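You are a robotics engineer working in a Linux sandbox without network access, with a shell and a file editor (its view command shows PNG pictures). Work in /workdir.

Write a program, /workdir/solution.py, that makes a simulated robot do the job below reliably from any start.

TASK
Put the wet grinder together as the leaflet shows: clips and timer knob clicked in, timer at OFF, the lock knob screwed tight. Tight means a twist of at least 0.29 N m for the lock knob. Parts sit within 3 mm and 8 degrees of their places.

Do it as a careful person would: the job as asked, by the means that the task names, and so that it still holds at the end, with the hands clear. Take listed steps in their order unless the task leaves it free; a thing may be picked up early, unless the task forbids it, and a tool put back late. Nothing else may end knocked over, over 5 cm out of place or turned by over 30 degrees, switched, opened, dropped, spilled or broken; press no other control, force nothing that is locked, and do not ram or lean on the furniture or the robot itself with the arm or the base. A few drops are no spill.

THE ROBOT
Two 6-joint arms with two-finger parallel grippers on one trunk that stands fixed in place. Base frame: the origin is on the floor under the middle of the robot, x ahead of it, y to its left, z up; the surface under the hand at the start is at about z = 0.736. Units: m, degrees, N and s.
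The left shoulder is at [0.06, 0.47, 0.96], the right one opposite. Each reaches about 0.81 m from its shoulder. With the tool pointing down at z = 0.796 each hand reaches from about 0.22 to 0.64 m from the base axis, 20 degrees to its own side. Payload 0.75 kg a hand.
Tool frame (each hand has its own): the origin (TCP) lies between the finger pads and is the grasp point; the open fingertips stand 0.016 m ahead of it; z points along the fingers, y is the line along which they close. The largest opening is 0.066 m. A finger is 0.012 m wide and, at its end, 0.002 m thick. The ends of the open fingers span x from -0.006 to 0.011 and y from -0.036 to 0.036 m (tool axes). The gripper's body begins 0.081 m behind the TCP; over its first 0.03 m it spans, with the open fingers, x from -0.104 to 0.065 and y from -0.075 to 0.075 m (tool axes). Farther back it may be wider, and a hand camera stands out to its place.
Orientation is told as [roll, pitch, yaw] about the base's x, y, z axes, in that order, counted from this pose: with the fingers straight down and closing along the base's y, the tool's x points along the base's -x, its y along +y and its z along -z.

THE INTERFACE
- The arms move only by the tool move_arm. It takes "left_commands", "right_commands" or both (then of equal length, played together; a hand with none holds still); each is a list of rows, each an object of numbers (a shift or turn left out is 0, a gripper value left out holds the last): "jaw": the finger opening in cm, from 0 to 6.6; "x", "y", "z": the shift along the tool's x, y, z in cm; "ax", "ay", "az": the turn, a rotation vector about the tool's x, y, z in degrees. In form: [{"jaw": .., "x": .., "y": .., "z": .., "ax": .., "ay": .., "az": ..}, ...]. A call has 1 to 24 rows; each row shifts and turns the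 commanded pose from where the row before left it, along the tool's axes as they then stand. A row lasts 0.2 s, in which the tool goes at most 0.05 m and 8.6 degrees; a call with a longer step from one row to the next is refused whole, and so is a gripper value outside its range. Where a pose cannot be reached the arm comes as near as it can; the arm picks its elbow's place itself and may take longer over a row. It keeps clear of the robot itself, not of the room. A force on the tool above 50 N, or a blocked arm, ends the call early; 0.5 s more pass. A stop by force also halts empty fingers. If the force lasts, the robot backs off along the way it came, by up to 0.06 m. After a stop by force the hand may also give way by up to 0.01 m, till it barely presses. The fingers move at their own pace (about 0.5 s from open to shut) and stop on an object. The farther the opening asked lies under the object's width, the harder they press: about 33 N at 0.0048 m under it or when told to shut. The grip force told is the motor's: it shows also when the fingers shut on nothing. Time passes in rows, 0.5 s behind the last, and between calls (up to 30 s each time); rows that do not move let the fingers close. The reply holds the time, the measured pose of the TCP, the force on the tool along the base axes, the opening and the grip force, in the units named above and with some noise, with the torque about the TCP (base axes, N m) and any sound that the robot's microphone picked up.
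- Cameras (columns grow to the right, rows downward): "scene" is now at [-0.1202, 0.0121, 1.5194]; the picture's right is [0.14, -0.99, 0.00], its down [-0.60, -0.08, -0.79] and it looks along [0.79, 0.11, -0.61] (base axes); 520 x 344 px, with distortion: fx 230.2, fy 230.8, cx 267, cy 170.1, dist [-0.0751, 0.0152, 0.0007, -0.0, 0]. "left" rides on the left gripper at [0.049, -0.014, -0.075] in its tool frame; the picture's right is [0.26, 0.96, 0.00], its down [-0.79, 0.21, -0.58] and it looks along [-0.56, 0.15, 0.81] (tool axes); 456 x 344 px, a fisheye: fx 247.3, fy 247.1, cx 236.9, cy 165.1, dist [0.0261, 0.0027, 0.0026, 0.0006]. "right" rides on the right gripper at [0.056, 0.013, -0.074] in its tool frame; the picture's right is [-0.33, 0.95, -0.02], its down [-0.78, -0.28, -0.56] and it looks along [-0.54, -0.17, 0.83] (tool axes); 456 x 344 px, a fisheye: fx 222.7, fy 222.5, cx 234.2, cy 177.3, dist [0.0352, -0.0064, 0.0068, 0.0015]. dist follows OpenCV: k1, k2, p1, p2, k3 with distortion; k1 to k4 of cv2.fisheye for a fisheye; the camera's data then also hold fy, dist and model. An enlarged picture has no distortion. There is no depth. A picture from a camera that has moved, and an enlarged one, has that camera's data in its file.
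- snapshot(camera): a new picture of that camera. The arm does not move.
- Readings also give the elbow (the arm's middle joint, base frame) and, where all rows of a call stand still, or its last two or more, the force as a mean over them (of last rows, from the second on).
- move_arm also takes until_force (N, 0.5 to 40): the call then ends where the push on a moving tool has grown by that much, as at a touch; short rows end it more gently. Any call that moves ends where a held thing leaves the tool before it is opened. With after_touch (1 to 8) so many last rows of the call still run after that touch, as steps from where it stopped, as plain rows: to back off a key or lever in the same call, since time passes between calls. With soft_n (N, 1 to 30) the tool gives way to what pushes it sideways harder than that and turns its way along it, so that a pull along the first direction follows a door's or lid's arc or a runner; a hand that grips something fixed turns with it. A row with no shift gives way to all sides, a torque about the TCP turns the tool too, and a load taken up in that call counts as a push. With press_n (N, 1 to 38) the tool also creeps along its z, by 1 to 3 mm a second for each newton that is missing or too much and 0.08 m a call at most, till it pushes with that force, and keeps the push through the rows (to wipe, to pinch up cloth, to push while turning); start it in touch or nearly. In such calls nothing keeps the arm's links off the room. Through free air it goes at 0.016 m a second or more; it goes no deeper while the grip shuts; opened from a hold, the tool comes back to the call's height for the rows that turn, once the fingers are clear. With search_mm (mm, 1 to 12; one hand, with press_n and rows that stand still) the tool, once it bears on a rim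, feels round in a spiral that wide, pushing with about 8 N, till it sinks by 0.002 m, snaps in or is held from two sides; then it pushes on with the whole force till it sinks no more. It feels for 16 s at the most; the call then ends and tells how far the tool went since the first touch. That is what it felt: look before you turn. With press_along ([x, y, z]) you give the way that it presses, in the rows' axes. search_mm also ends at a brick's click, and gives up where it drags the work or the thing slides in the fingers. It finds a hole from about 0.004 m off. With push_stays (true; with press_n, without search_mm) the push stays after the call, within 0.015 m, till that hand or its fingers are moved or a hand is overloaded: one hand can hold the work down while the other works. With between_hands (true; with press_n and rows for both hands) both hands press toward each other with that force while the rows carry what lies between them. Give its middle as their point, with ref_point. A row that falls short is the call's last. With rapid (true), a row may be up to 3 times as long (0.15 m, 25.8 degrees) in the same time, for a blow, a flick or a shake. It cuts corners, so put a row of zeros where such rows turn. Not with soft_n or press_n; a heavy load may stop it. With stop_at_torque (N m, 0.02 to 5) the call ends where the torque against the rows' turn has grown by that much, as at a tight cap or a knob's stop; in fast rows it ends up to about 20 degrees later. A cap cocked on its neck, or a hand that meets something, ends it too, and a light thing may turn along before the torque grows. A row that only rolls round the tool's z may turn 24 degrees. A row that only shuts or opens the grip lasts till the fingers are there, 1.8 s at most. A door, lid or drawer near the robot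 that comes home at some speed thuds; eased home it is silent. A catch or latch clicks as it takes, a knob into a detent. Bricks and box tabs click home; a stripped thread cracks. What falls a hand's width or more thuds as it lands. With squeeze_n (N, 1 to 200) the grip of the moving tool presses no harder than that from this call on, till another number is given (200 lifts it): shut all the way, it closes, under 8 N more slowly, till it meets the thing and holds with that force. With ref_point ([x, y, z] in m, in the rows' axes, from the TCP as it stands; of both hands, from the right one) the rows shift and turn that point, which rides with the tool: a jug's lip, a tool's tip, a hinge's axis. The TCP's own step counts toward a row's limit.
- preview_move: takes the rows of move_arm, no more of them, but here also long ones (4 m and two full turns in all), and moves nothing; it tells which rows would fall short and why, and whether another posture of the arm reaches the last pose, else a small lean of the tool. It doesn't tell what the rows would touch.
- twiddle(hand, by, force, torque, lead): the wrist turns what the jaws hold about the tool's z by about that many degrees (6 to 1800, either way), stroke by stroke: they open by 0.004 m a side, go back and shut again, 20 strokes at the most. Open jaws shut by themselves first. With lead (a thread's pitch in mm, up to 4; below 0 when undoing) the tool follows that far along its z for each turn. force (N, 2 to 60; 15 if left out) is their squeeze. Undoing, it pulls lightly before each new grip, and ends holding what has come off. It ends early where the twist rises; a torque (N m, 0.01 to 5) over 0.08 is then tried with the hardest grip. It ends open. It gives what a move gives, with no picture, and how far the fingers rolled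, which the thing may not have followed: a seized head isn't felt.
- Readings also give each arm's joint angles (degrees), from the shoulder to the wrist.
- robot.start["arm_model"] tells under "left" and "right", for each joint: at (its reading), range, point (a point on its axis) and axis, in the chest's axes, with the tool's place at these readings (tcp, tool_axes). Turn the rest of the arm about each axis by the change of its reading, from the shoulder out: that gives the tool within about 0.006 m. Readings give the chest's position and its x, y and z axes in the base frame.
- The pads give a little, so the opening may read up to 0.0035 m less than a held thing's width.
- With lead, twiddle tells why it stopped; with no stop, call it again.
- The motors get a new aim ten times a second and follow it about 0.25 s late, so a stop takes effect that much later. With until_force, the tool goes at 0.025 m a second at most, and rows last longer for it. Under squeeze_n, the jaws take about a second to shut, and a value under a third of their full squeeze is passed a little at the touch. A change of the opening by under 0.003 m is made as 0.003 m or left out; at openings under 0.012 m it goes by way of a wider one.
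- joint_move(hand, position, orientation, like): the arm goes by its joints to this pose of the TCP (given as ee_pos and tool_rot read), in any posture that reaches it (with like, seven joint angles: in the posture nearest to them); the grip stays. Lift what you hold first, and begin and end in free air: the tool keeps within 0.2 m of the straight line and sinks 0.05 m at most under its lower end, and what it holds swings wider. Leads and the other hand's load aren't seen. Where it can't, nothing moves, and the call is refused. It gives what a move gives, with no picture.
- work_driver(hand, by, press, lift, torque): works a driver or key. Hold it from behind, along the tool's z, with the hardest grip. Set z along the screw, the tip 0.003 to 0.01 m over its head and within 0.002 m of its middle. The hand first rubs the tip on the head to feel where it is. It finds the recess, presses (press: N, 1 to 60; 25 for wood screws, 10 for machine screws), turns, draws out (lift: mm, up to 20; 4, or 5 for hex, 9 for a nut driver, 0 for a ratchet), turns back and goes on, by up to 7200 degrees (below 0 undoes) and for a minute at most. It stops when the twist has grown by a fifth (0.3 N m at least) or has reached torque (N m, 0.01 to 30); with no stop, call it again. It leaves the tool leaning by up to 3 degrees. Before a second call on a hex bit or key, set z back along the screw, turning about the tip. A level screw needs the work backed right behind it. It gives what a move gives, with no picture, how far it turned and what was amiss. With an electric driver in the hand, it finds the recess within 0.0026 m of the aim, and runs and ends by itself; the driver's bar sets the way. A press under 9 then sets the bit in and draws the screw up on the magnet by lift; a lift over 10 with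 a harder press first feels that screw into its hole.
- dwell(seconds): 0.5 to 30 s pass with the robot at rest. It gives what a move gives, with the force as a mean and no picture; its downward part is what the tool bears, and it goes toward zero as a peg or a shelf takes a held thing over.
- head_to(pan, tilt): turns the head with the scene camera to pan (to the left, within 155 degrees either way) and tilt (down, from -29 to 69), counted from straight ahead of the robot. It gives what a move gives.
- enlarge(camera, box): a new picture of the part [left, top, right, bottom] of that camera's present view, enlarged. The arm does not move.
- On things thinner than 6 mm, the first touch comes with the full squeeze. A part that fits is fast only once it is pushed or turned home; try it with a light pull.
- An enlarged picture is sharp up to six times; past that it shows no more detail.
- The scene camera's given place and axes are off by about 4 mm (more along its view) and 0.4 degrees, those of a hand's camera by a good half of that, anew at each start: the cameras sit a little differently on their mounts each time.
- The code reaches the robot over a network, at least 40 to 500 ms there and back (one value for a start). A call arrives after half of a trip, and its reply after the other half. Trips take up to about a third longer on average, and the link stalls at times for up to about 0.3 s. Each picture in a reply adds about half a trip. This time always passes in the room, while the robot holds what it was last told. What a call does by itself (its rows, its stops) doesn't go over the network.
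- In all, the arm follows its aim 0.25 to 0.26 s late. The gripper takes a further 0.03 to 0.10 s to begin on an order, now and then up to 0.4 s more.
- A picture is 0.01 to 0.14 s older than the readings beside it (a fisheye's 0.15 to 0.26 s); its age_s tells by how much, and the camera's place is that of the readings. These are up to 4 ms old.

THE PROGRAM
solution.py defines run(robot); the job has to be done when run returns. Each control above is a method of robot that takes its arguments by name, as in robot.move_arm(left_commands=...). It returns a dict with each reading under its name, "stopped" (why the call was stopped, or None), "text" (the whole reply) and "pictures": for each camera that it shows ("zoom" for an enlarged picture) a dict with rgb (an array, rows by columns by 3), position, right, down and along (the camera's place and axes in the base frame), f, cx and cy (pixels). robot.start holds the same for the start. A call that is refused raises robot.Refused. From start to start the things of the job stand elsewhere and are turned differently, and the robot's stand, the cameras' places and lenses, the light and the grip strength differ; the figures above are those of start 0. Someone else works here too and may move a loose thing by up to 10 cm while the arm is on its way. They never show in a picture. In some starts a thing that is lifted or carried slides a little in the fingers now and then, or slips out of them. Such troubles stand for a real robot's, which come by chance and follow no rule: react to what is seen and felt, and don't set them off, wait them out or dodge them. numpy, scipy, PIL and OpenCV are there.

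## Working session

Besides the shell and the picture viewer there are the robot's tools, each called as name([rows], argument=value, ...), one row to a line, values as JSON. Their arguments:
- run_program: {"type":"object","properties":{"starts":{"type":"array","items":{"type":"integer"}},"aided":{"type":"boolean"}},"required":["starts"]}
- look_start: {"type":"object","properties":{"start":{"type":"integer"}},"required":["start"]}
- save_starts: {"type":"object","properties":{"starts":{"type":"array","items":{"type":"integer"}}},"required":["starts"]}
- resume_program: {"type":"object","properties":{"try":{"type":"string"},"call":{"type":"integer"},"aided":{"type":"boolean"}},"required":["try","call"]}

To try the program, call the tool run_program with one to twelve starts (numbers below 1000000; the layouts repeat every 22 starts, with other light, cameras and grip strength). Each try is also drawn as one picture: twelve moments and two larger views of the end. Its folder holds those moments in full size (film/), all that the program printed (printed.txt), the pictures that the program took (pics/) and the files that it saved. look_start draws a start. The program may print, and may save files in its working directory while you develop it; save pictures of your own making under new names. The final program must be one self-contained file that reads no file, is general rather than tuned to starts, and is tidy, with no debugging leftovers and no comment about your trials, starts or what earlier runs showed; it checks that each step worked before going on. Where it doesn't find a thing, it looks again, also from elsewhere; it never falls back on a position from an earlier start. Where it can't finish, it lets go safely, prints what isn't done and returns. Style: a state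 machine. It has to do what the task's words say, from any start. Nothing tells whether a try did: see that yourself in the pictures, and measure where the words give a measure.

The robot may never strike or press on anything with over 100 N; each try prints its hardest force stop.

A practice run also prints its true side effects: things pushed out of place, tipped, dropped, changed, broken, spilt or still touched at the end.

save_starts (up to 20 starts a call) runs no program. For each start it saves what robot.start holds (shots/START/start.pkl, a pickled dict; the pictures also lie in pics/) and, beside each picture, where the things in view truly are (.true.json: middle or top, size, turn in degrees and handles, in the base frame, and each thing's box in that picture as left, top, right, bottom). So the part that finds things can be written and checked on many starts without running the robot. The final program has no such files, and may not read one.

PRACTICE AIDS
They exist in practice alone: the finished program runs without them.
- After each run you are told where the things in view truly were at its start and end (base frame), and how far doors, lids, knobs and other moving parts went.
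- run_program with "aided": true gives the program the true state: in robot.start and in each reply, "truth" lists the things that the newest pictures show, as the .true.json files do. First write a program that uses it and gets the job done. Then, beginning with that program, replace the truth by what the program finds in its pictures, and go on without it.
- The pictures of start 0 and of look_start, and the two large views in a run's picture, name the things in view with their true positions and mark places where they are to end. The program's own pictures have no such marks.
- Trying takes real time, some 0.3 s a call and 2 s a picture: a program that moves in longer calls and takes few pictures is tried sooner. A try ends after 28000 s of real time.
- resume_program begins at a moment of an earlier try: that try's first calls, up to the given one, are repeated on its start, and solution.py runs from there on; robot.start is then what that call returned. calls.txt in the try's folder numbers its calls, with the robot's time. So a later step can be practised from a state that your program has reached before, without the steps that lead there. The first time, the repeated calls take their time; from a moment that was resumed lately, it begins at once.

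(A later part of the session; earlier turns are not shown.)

```bash
cd /workdir && python tools/build.py && sed -n 1,325p solution.py
```

```text
2793 lines, longest 135
unused local limbs {'eye'}
import contextlib
import copy
import re
from operator import itemgetter

import cv2
import numpy as np
from scipy.spatial import ConvexHull
from scipy.spatial.transform import Rotation

MM = 0.001
DEG = np.pi / 180
UP, FLAT = np.array([0.0, 0.0, 1.0]), np.array([1.0, 1.0, 0.0])
first = itemgetter(0)


# ---------------------------------------------------------------- poses

def rot_x(a):
    c, s = np.cos(a), np.sin(a)
    return np.array([[1, 0, 0], [0, c, -s], [0, s, c]])


def rot_y(a):
    c, s = np.cos(a), np.sin(a)
    return np.array([[c, 0, s], [0, 1, 0], [-s, 0, c]])


def rot_z(a):
    c, s = np.cos(a), np.sin(a)
    return np.array([[c, -s, 0], [s, c, 0], [0, 0, 1]])


def pose(p=(0, 0, 0), R=None):
    T = np.eye(4)
    T[:3, 3] = p
    if R is not None:
        T[:3, :3] = R
    return T


def inverse(T):
    return pose(-T[:3, :3].T @ T[:3, 3], T[:3, :3].T)


def apply(T, points):
    return np.asarray(points, float) @ T[:3, :3].T + T[:3, 3]


def shifted(T, by):
    return pose(T[:3, 3] + by, T[:3, :3])


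def about(point, R):
    """The turn R about a point."""
    return pose(point - R @ point, R)


def rotation(vector):
    return cv2.Rodrigues(np.array(vector, float))[0]


def nudged(T, twist):
    """T shifted and turned about its own origin, in its parent's axes."""
    return pose(T[:3, 3] + twist[:3], rotation(twist[3:]) @ T[:3, :3])


def difference(A, B):
    """The twist that nudges B into A."""
    return np.r_[A[:3, 3] - B[:3, 3], Rotation.from_matrix(A[:3, :3] @ B[:3, :3].T).as_rotvec()]


def unit(v):
    return v / (np.linalg.norm(v, axis=-1, keepdims=True) + 1e-12)


def yaw_of(T):
    return np.arctan2(T[1, 0] - T[0, 1], T[0, 0] + T[1, 1])


def tilt_of(T):
    return np.arccos(np.clip(T[2, 2], -1, 1))


def heading_of(v):
    return np.arctan2(v[1], v[0])


def spread(shift, turn):
    """Standard deviations of a pose from mm and degrees, each one number or three."""
    return np.r_[np.broadcast_to(shift, 3) * MM, np.broadcast_to(turn, 3) * DEG]


# ---------------------------------------------------------------- solids (sizes are given in mm)

class Block:
    """A convex solid, the hull of its corners."""

    def __init__(self, corners, drawn=True):
        self.corners = np.array(corners, float) * MM
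        self.drawn = drawn
        self.hull = ConvexHull(self.corners)
        self.planes = np.unique(self.hull.equations.round(7), axis=0)

    def distance(self, points):
        return (points @ self.planes[:, :3].T + self.planes[:, 3]).max(-1)

    def hides(self, points, eye):
        start = points @ self.planes[:, :3].T + self.planes[:, 3]
        rise = self.planes[:, :3] @ eye + self.planes[:, 3] - start
        t = -start / np.where(np.abs(rise) < 1e-12, 1e-12, rise)
        return np.where(rise < 0, t, 0).max(1) < np.where(rise >= 0, t, 1).min(1)

    def edges(self):
        """Rows of point, direction and the normals of the two faces that meet there."""
        rows = []
        for i, face in enumerate(self.hull.simplices):
            for k, j in enumerate(self.hull.neighbors[i]):
                n1, n2 = self.hull.equations[[i, j], :3]
                if j > i and n1 @ n2 < 0.9995:
                    a, b = self.corners[np.delete(face, k)]
                    n = max(1, round(np.linalg.norm(b - a) / Shape.SPACING))
                    rows += [np.r_[a + (b - a) * (m + 0.5) / n, unit(b - a), n1, n2] for m in range(n)]
        return np.array(rows)

    def limbs(self, eye):
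        return np.zeros((0, 9))

    def surface(self, step):
        points = list(self.corners)
        for a, b, c in self.corners[self.hull.simplices]:
            n = int(max(np.linalg.norm(e) for e in (b - a, c - a, c - b)) / step) + 1
            points += [a + (b - a) * i / n + (c - a) * j / n for i in range(n + 1) for j in range(n + 1 - i)]
        return np.array(points)


class Round:
    """A cylinder or cone about the z axis of its frame, with or without a bore."""

    def __init__(self, z0, z1, r0, r1=None, bore=0.0, at=(0, 0, 0), axes=None, drawn=True):
        self.z0, self.z1, self.r0, self.bore = z0 * MM, z1 * MM, r0 * MM, bore * MM
        self.r1 = self.r0 if r1 is None else r1 * MM
        self.slope = (self.r1 - self.r0) / (self.z1 - self.z0)
        self.frame = pose(np.array(at) * MM, axes)
        self.local = inverse(self.frame)
        self.drawn = drawn
        r = max(self.r0, self.r1)
        self.corners = apply(self.frame, [(x, y, z) for x in (-r, r) for y in (-r, r) for z in (self.z0, self.z1)])

    def radius(self, z):
        return self.r0 + self.slope * (z - self.z0)

    def distance(self, points):
        x, y, z = np.moveaxis(apply(self.local, points), -1, 0)
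        r = np.hypot(x, y)
        d = np.maximum((r - self.radius(z)) / np.hypot(1, self.slope), np.maximum(self.z0 - z, z - self.z1))
        d = np.maximum(d, r - max(self.r0, self.r1))
        return np.maximum(d, self.bore - r) if self.bore else d

    def hides(self, points, eye):
        p = apply(self.local, points)
        d = apply(self.local, eye) - p
        dz = np.where(np.abs(d[:, 2]) < 1e-9, 1e-9, d[:, 2])
        ta, tb = (self.z0 - p[:, 2]) / dz, (self.z1 - p[:, 2]) / dz
        lo, hi = np.maximum(np.minimum(ta, tb), 0), np.minimum(np.maximum(ta, tb), 1)
        grow = self.slope * dz
        curve = (d[:, :2] ** 2).sum(1) - grow ** 2
        nearest = (self.radius(p[:, 2]) * grow - (p[:, :2] * d[:, :2]).sum(1)) / np.maximum(curve, 1e-12)
        t = np.stack([lo, hi, np.clip(nearest, lo, np.maximum(lo, hi))])
        r = np.hypot(p[:, 0] + t * d[:, 0], p[:, 1] + t * d[:, 1])
        return (lo < hi) & (r < self.radius(p[:, 2] + t * dz)).any(0) & (r.max(0) > self.bore)

    def placed(self, points, *directions):
        R = self.frame[:3, :3]
        return np.hstack([apply(self.frame, points)] + [np.broadcast_to(d, points.shape) @ R.T for d in directions])

    @staticmethod
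    def spokes(r, step):
        a = np.linspace(0, 2 * np.pi, max(6, int(2 * np.pi * r / step)), endpoint=False)
        return np.c_[np.cos(a), np.sin(a), 0 * a]

    def edges(self):
        rows = []
        for z, r, face in ((self.z0, self.r0, -UP), (self.z1, self.r1, UP)):
            out = self.spokes(r, Shape.SPACING)
            rows.append(self.placed(out * r + z * UP, np.cross(UP, out), unit(out - self.slope * UP), face))
            if self.bore:
                out = self.spokes(self.bore, Shape.SPACING)
                rows.append(self.placed(out * self.bore + z * UP, np.cross(UP, out), -out, face))
        return np.vstack(rows)

    def limbs(self, eye):
        """Rows of point, direction and normal along the two lines where the sight grazes the mantle."""
        e = apply(self.local, eye)
        c = self.radius(e[2]) / (np.hypot(e[0], e[1]) + 1e-9)
        if abs(c) > 0.97:
            return np.zeros((0, 9))
        n = max(1, round((self.z1 - self.z0) / Shape.SPACING))
        z = (self.z0 + (self.z1 - self.z0) * (np.arange(n) + 0.5) / n)[:, None]
        rows = []
        for side in (-1, 1):
            out = rot_z(heading_of(e) + side * np.arccos(c))[:, 0]
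            rows.append(self.placed(out * self.radius(z) + z * UP, unit(UP + self.slope * out), out))
        return np.vstack(rows)

    def surface(self, step):
        rings = [(self.radius(z), z) for z in np.linspace(self.z0, self.z1, int((self.z1 - self.z0) / step) + 2)]
        for z, r in ((self.z0, self.r0), (self.z1, self.r1)):
            rings += [(q, z) for q in np.arange(self.bore, r, step)]
        return apply(self.frame, np.vstack([self.spokes(r, step) * r + z * UP for r, z in rings]))


class Shape:
    """A union of solids with the edges that a camera can see on it."""
    SPACING = 0.8 * MM

    def __init__(self, *solids):
        self.solids = solids
        corners = np.vstack([s.corners for s in solids])
        self.middle = (corners.min(0) + corners.max(0)) / 2
        self.half = corners.max(0) - self.middle
        self.reach = np.linalg.norm(corners - self.middle, axis=1).max()
        self.top = corners[:, 2].max()
        self.lines = self.outer_edges()
        self.clouds = {}

    def outer_edges(self):
        rows = np.vstack([np.zeros((0, 12))] + [s.edges() for s in self.solids if s.drawn])
        a = (np.arange(24) + 0.5) * np.pi / 12
        u, v = rows[:, None, 6:9], np.cross(rows[:, 3:6], rows[:, 6:9])[:, None]
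        around = rows[:, None, :3] + 0.1 * MM * (u * np.cos(a)[:, None] + v * np.sin(a)[:, None])
        inside = np.stack([s.distance(around) < 0 for s in self.solids])
        alone = inside.any(2).sum(0) <= 1
        return rows[alone | (inside.any(0).mean(1) < 0.45)]

    def distance(self, points):
        return np.min([s.distance(points) for s in self.solids], axis=0)

    def hides(self, points, eye):
        hidden = np.zeros(len(points), bool)
        near = np.linalg.norm(np.cross(unit(points - eye), self.middle - eye), axis=1) < self.reach
        if near.any():
            hidden[near] = np.any([s.hides(points[near], eye) for s in self.solids], axis=0)
        return hidden

    def outline(self, eye, every):
        """Points, directions and slightly lifted points of the edges that face the eye."""
        p, n1, n2 = self.lines[:, :3], self.lines[:, 6:9], self.lines[:, 9:]
        f1, f2 = ((eye - p) * n1).sum(1) > 0, ((eye - p) * n2).sum(1) > 0
        shown = (f1 != f2) | (f1 & ((n1 * n2).sum(1) < 0.6))
        rows = np.vstack([np.c_[self.lines[shown, :6], unit(n1 + n2)[shown]]]
                         + [s.limbs(eye) for s in self.solids if s.drawn])[::every]
        lifted = rows[:, :3] + 0.1 * MM * rows[:, 6:]
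        free = ~self.hides(lifted, eye)
        return rows[free, :3], rows[free, 3:6], lifted[free]

    def cloud(self, step):
        if step not in self.clouds:
            points = np.vstack([s.surface(step) for s in self.solids])
            points = points[self.distance(points) > -0.2 * MM]
            self.clouds[step] = points[np.unique((points / step).round(), axis=0, return_index=True)[1]]
        return self.clouds[step]


def box(x0, x1, y0, y1, z0, z1, **how):
    return Block([(x, y, z) for x in (x0, x1) for y in (y0, y1) for z in (z0, z1)], **how)


def loft(*levels, **how):
    """The hull of level rectangles, each given as z, x0, x1, y0, y1."""
    return Block([(x, y, z) for z, x0, x1, y0, y1 in levels for x in (x0, x1) for y in (y0, y1)], **how)


def cushion(x0, x1, half_y, radius, levels, **how):
    """A box with round corners; each level is a height and an inset."""
    corners = []
    for z, inset in levels:
        for k, (x, y) in enumerate([(x1 - radius, half_y - radius), (x0 + radius, half_y - radius),
                                    (x0 + radius, radius - half_y), (x1 - radius, radius - half_y)]):
            for a in (k + np.linspace(0, 1, 9)) * np.pi / 2:
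                corners.append((x + (radius - inset) * np.cos(a), y + (radius - inset) * np.sin(a), z))
    return Block(corners, **how)


# ---------------------------------------------------------------- the gripper

FINGERTIP = np.array([2.3, 0, 17.1]) * MM
WIDEST = 66 * MM

FINGERS = {s: Shape(loft((17.1, -2.6, 7.2, s * 0.2, s * 1.4), (-35, -21.2, 17.3, s * 5.5, s * 24.7)),
                    loft((-35, -21.2, 17.3, s * 5.5, s * 24.7), (-62, -31, 20, s * 6.5, s * 24.7),
                         (-78, -31, 20, s * 6.5, s * 24.7), drawn=False),
                    Round(6.2, 24.7, 22, at=(12.9, 0, -62.7), axes=rot_x(-s * np.pi / 2), drawn=False))
           for s in (-1, 1)}


def palm_shape(camera):
    """The gripper behind its fingers, with the hand camera that stands out to the given place."""
    x, y, z = camera / MM
    bracket = loft((-92, -106, -100, -24, 24), (-108, -114, -56, -24, 24), (-140, -114, -30, -24, 24), drawn=False)
    return Shape(bracket, *[box(*sides, drawn=False) for sides in (
        (-40, 24, -76, 76, -108, -81), (-60, 30, -30, 30, -160, -108), (-40, 40, -45, 45, -240, -160),
        (24, x + 12, y - 12, y + 12, z - 24, z + 8))])


DECK = Shape(box(-300, 185, -620, 620, 400, 845, drawn=False))


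# ---------------------------------------------------------------- the grinder

BASE_TOP, SHAFT_TIP, BOARD = 81.8, 215.7, 10.0
SHAFT = np.outer(np.arange(SHAFT_TIP - 3, BASE_TOP, -8), UP) * MM
STUB = (-120.2, -63.4, BASE_TOP)
DRUM_FLOOR = 13.0
TOPS = {"base": BASE_TOP, "drum": DRUM_FLOOR, "cover": 9.0}  # the levels on parts at which other things can lie
UPRIGHT, ACROSS, UPSIDE_DOWN = np.eye(3), rot_y(np.pi / 2), rot_x(np.pi)
ALLOWANCES = {"stone": pose((MM, 0, 0)),  # its axle has to pass the cradle's hub
              "clip": pose((-0.5 * MM, 0, 0)) @ about(0.012 * UP, rot_y(-3 * DEG))}  # it is to lean on its stone and not away


def base_shape():
    return Shape(cushion(-155.3, 112.3, 117.5, 41, [(57.5, 0), (78, 0), (79.9, 0.5), (81.3, 1.9), (BASE_TOP, 3.8)]),
                 cushion(-157.7, 114.7, 120, 43.5, [(0, 0), (55, 0)], drawn=False),
                 Round(BASE_TOP, 200, 5.6), Round(200, 202.6, 5.6, 3.5), Round(202.6, SHAFT_TIP - 1.2, 3.5),
                 Round(SHAFT_TIP - 1.2, SHAFT_TIP, 3.5, 2.5),
```

```bash
cd /workdir && cat tools/build.py; sed -n 1,59p src/30_vision.py
```

```text
import glob,sys,re,ast
s=''.join(open(f).read() for f in sorted(glob.glob('/workdir/src/*.py')))
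if len(sys.argv)==1:
    s=s.replace('def note(*words):\n    pass\n\n\n','')
    s=s.replace('except Trouble as trouble:\n            note(','except Trouble:\n            note(')
    s=re.sub(r'(?m)^ *note\(.*\n','',s)
    s=re.sub(r'(?m) +$','',s)
    assert 'note(' not in s
for f in sys.argv[1:]: s+='\n\n'+open(f).read()
open('/workdir/solution.py','w').write(s)
compile(s,'solution.py','exec');print(len(s.splitlines()),'lines, longest',max(map(len,s.splitlines())))
if len(sys.argv)==1:
    t=ast.parse(s)
    loads={n.id for n in ast.walk(t) if isinstance(n,ast.Name) and isinstance(n.ctx,ast.Load)}|{n.attr for n in ast.walk(t) if isinstance(n,ast.Attribute) and isinstance(n.ctx,ast.Load)}
    for n in ast.walk(t):
        if isinstance(n,(ast.FunctionDef,ast.ClassDef)) and n.name not in loads and n.name not in('run','__init__'): print('unused def',n.name)
        if isinstance(n,ast.Attribute) and isinstance(n.ctx,ast.Store) and n.attr not in loads: print('unused attr',n.attr)
        if isinstance(n,ast.alias) and (n.asname or n.name) not in loads: print('unused import',n.name)
        if isinstance(n,ast.FunctionDef):
            st={x.id for x in ast.walk(n) if isinstance(x,ast.Name) and isinstance(x.ctx,ast.Store)}|{a.arg for a in n.args.args}
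            ld={x.id for x in ast.walk(n) if isinstance(x,ast.Name) and isinstance(x.ctx,ast.Load)}
            if st-ld-{'_','self'}: print('unused local',n.name,st-ld-{'_','self'})
    for n in t.body:
        if isinstance(n,ast.Assign):
            for x in ast.walk(n.targets[0]):
                if isinstance(x,ast.Name) and x.id not in loads: print('unused global',x.id)


# ---------------------------------------------------------------- frames, pictures and the belief about them

class Frame:
    """A pose in its parent frame, or in the world if it has none."""
    size = 6

    def __init__(self, T=None, parent=None):
        self.T = np.eye(4) if T is None else T
        self.parent = parent

    @property
    def world(self):
        return self.T if self.parent is None else self.parent.world @ self.T

    @property
    def at(self):
        return self.world[:3, 3]

    def chain(self):
        return [self] + (self.parent.chain() if self.parent else [])

    def seen_from(self, other):
        return inverse(other.world) @ self.world

    def basis(self):
        """The twists that the frame's unknowns give it."""
        return np.eye(6)

    def nudge(self, change):
        self.T = nudged(self.T, change)


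class Body(Frame):
    name = ""

    def __init__(self, shape, T=None, parent=None):
        super().__init__(T, parent)
        self.shape, self.scale = shape, 1.0

    def point(self, local):
        return apply(self.world, np.asarray(local) * self.scale)

    def local(self, points):
        return apply(inverse(self.world), points) / self.scale

    def sized(self, T):
        """Poses from the catalogue, at this body's size."""
        T = np.array(T)
        T[..., :3, 3] *= self.scale
        return T

    @property
    def middle(self):
        return self.point(self.shape.middle)

    def distance(self, points, limit):
        """Signed distances of points from the body, up to a limit."""
```

```bash
cd /workdir; grep -l -E "Traceback|Error" runs/0[5-8]*/printed.txt; for r in 238 219; do awk '/plan drum/{f=1} /tick_off drum/{f=0} f' runs/086_start$r/log.txt | sed 's/cpu.*//' | grep -v -E "  look|choose|recover" | cut -c1-150; echo; done; grep -H "TROUBLE the drum has slipped" runs/0[5-8]*/log.txt | cut -c1-60
```

```text
runs/053_start26/printed.txt
81 140s plan drum left 3.9 32.6 False 0.0
81 140s == pick drum 
92 158s at grip [0.755, -0.137, 0.868]
93 159s width 23.0 24.3
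94 162s TROUBLE the left arm was stopped: stopped in row 8 (left hand): the held thing left the tool; the commanded pose is now the measured one
94 162s TROUBLE the drum has slipped out of the fingers
100 171s == find drum 
103 171s found drum 0.873 0.0 [0.482, 0.287, 0.76]
103 171s plan drum left 3.9 32.6 False 0.0
103 171s == pick drum 
109 182s at grip [-1.0, 0.2, -0.9]
110 184s width 23.2 24.3
111 186s TROUBLE the left arm was stopped: stopped in row 7 (left hand): the held thing left the tool; the commanded pose is now the measured one
111 186s TROUBLE the drum has slipped out of the fingers
117 195s == find drum 
120 195s found drum 0.869 0.0 [0.479, 0.289, 0.76]
120 195s plan drum left 3.9 32.6 False 0.0
120 195s == pick drum 
127 207s at grip [-0.5, -1.2, 1.1]
128 208s width 23.2 24.3
129 211s == carry drum 
134 236s == align drum 
136 236s held [168.3]
137 236s align [1.4, 0.8, 1.7, 2.5, 0.2, -0.8] [-2.7, 0.5, -0.1, -0.5, 0.3, -1.1]
138 241s == insert drum 
139 244s insert 0 [1.3, 0.2, -5.2] [2.6, -3.4, -2.6]
140 246s insert 0 [1.7, 0.4, -3.6] [2.7, -0.9, -4.2]
141 249s insert 0 [1.2, -0.1, -2.4] [4.5, -4.7, -0.2]
141 249s == release drum 
144 252s seated drum True [0.347, 0.453, 0.077, 0.017, -0.326, 0.39]

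64 124s plan drum left 3.0 22.5 False 0.0
64 124s == pick drum 
72 141s at grip [-0.208, 0.38, 0.811]
73 142s width 22.4 24.4
74 145s == carry drum 
76 153s SOUND ['heard: thud']
76 153s TROUBLE the left arm was stopped: stopped in row 4 (left hand): the held thing left the tool; the commanded pose is now the measured one
76 153s TROUBLE the drum has slipped out of the fingers
81 161s == find drum 
84 161s found drum 0.825 0.045 [0.287, 0.192, 0.744]
84 161s plan drum left 2.8 22.4 False 0.0
84 161s == pick drum 
91 175s at grip [-0.9, 0.1, 0.1]
92 176s width 23.1 24.5
93 179s == carry drum 
99 213s == align drum 
101 213s held [147.7]
102 213s align [-1.5, 0.5, -0.8, -2.0, -1.4, -0.3] [-0.2, 0.1, 1.5, 0.2, 5.1, -0.0]
102 213s == insert drum 
103 217s the left arm was stopped: stopped in row 10 (left hand): the force on the tool p
103 217s insert 0 [0.6, 0.3, 2.1] [-0.5, 1.9, -7.5]
105 222s the left arm was stopped: stopped in row 13 (left hand): the force on the tool p
105 222s insert 0 [1.6, -0.2, -8.8] [-3.1, 7.2, -8.5]
107 226s insert 0 [2.5, -1.1, -0.3] [4.1, -7.4, 2.4]
107 226s == release drum 
110 230s seated drum True [0.7, -1.2, 0.1, 0.4, 0.4, -0.1]

runs/056_start13/log.txt:73 129s TROUBLE the drum has slippe
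runs/073_start84/log.txt:285 415s TROUBLE the drum has slipp
runs/073_start84/log.txt:344 488s TROUBLE the drum has slipp
runs/079_start139/log.txt:80 143s TROUBLE the drum has slipp
runs/086_start219/log.txt:76 153s TROUBLE the drum has slipp
runs/086_start238/log.txt:94 162s TROUBLE the drum has slipp
runs/086_start238/log.txt:111 186s TROUBLE the drum has slip
```

```bash
cd /workdir && head -30 src/10_geometry.py && grep -n "def limbs" -A6 src/*.py | head -60 && cat tools/build.py && wc -l src/*.py solution.py
```

```text
import contextlib
import copy
import re
from operator import itemgetter

import cv2
import numpy as np
from scipy.spatial import ConvexHull
from scipy.spatial.transform import Rotation

MM = 0.001
DEG = np.pi / 180
UP, FLAT = np.array([0.0, 0.0, 1.0]), np.array([1.0, 1.0, 0.0])
first = itemgetter(0)


# ---------------------------------------------------------------- poses

def rot_x(a):
    c, s = np.cos(a), np.sin(a)
    return np.array([[1, 0, 0], [0, c, -s], [0, s, c]])


def rot_y(a):
    c, s = np.cos(a), np.sin(a)
    return np.array([[c, 0, s], [0, 1, 0], [-s, 0, c]])


def rot_z(a):
    c, s = np.cos(a), np.sin(a)
src/10_geometry.py:126:    def limbs(self, eye):
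src/10_geometry.py-127-        return np.zeros((0, 9))
src/10_geometry.py-128-
src/10_geometry.py-129-    def surface(self, step):
src/10_geometry.py-130-        points = list(self.corners)
src/10_geometry.py-131-        for a, b, c in self.corners[self.hull.simplices]:
src/10_geometry.py-132-            n = int(max(np.linalg.norm(e) for e in (b - a, c - a, c - b)) / step) + 1
--
src/10_geometry.py:192:    def limbs(self, eye):
src/10_geometry.py-193-        """Rows of point, direction and normal along the two lines where the sight grazes the mantle."""
src/10_geometry.py-194-        e = apply(self.local, eye)
src/10_geometry.py-195-        c = self.radius(e[2]) / (np.hypot(e[0], e[1]) + 1e-9)
src/10_geometry.py-196-        if abs(c) > 0.97:
src/10_geometry.py-197-            return np.zeros((0, 9))
src/10_geometry.py-198-        n = max(1, round((self.z1 - self.z0) / Shape.SPACING))
import glob,sys,re,ast
s=''.join(open(f).read() for f in sorted(glob.glob('/workdir/src/*.py')))
if len(sys.argv)==1:
    s=s.replace('def note(*words):\n    pass\n\n\n','')
    s=s.replace('except Trouble as trouble:\n            note(','except Trouble:\n            note(')
    s=re.sub(r'(?m)^ *note\(.*\n','',s)
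    s=re.sub(r'(?m) +$','',s)
    assert 'note(' not in s
for f in sys.argv[1:]: s+='\n\n'+open(f).read()
open('/workdir/solution.py','w').write(s)
compile(s,'solution.py','exec');print(len(s.splitlines()),'lines, longest',max(map(len,s.splitlines())))
if len(sys.argv)==1:
    t=ast.parse(s)
    loads={n.id for n in ast.walk(t) if isinstance(n,ast.Name) and isinstance(n.ctx,ast.Load)}|{n.attr for n in ast.walk(t) if isinstance(n,ast.Attribute) and isinstance(n.ctx,ast.Load)}
    for n in ast.walk(t):
        if isinstance(n,(ast.FunctionDef,ast.ClassDef)) and n.name not in loads and n.name not in('run','__init__'): print('unused def',n.name)
        if isinstance(n,ast.Attribute) and isinstance(n.ctx,ast.Store) and n.attr not in loads: print('unused attr',n.attr)
        if isinstance(n,ast.alias) and (n.asname or n.name) not in loads: print('unused import',n.name)
        if isinstance(n,ast.FunctionDef):
            st={x.id for x in ast.walk(n) if isinstance(x,ast.Name) and isinstance(x.ctx,ast.Store)}|{a.arg for a in n.args.args}
            ld={x.id for x in ast.walk(n) if isinstance(x,ast.Name) and isinstance(x.ctx,ast.Load)}
            if st-ld-{'_','self'}: print('unused local',n.name,st-ld-{'_','self'})
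    for n in t.body:
        if isinstance(n,ast.Assign):
            for x in ast.walk(n.targets[0]):
                if isinstance(x,ast.Name) and x.id not in loads: print('unused global',x.id)
   282 src/10_geometry.py
   199 src/20_models.py
   403 src/30_vision.py
   317 src/40_arm.py
   447 src/50_scene.py
   463 src/60_planner.py
   706 src/70_job.py
  2793 solution.py
  5610 total
```

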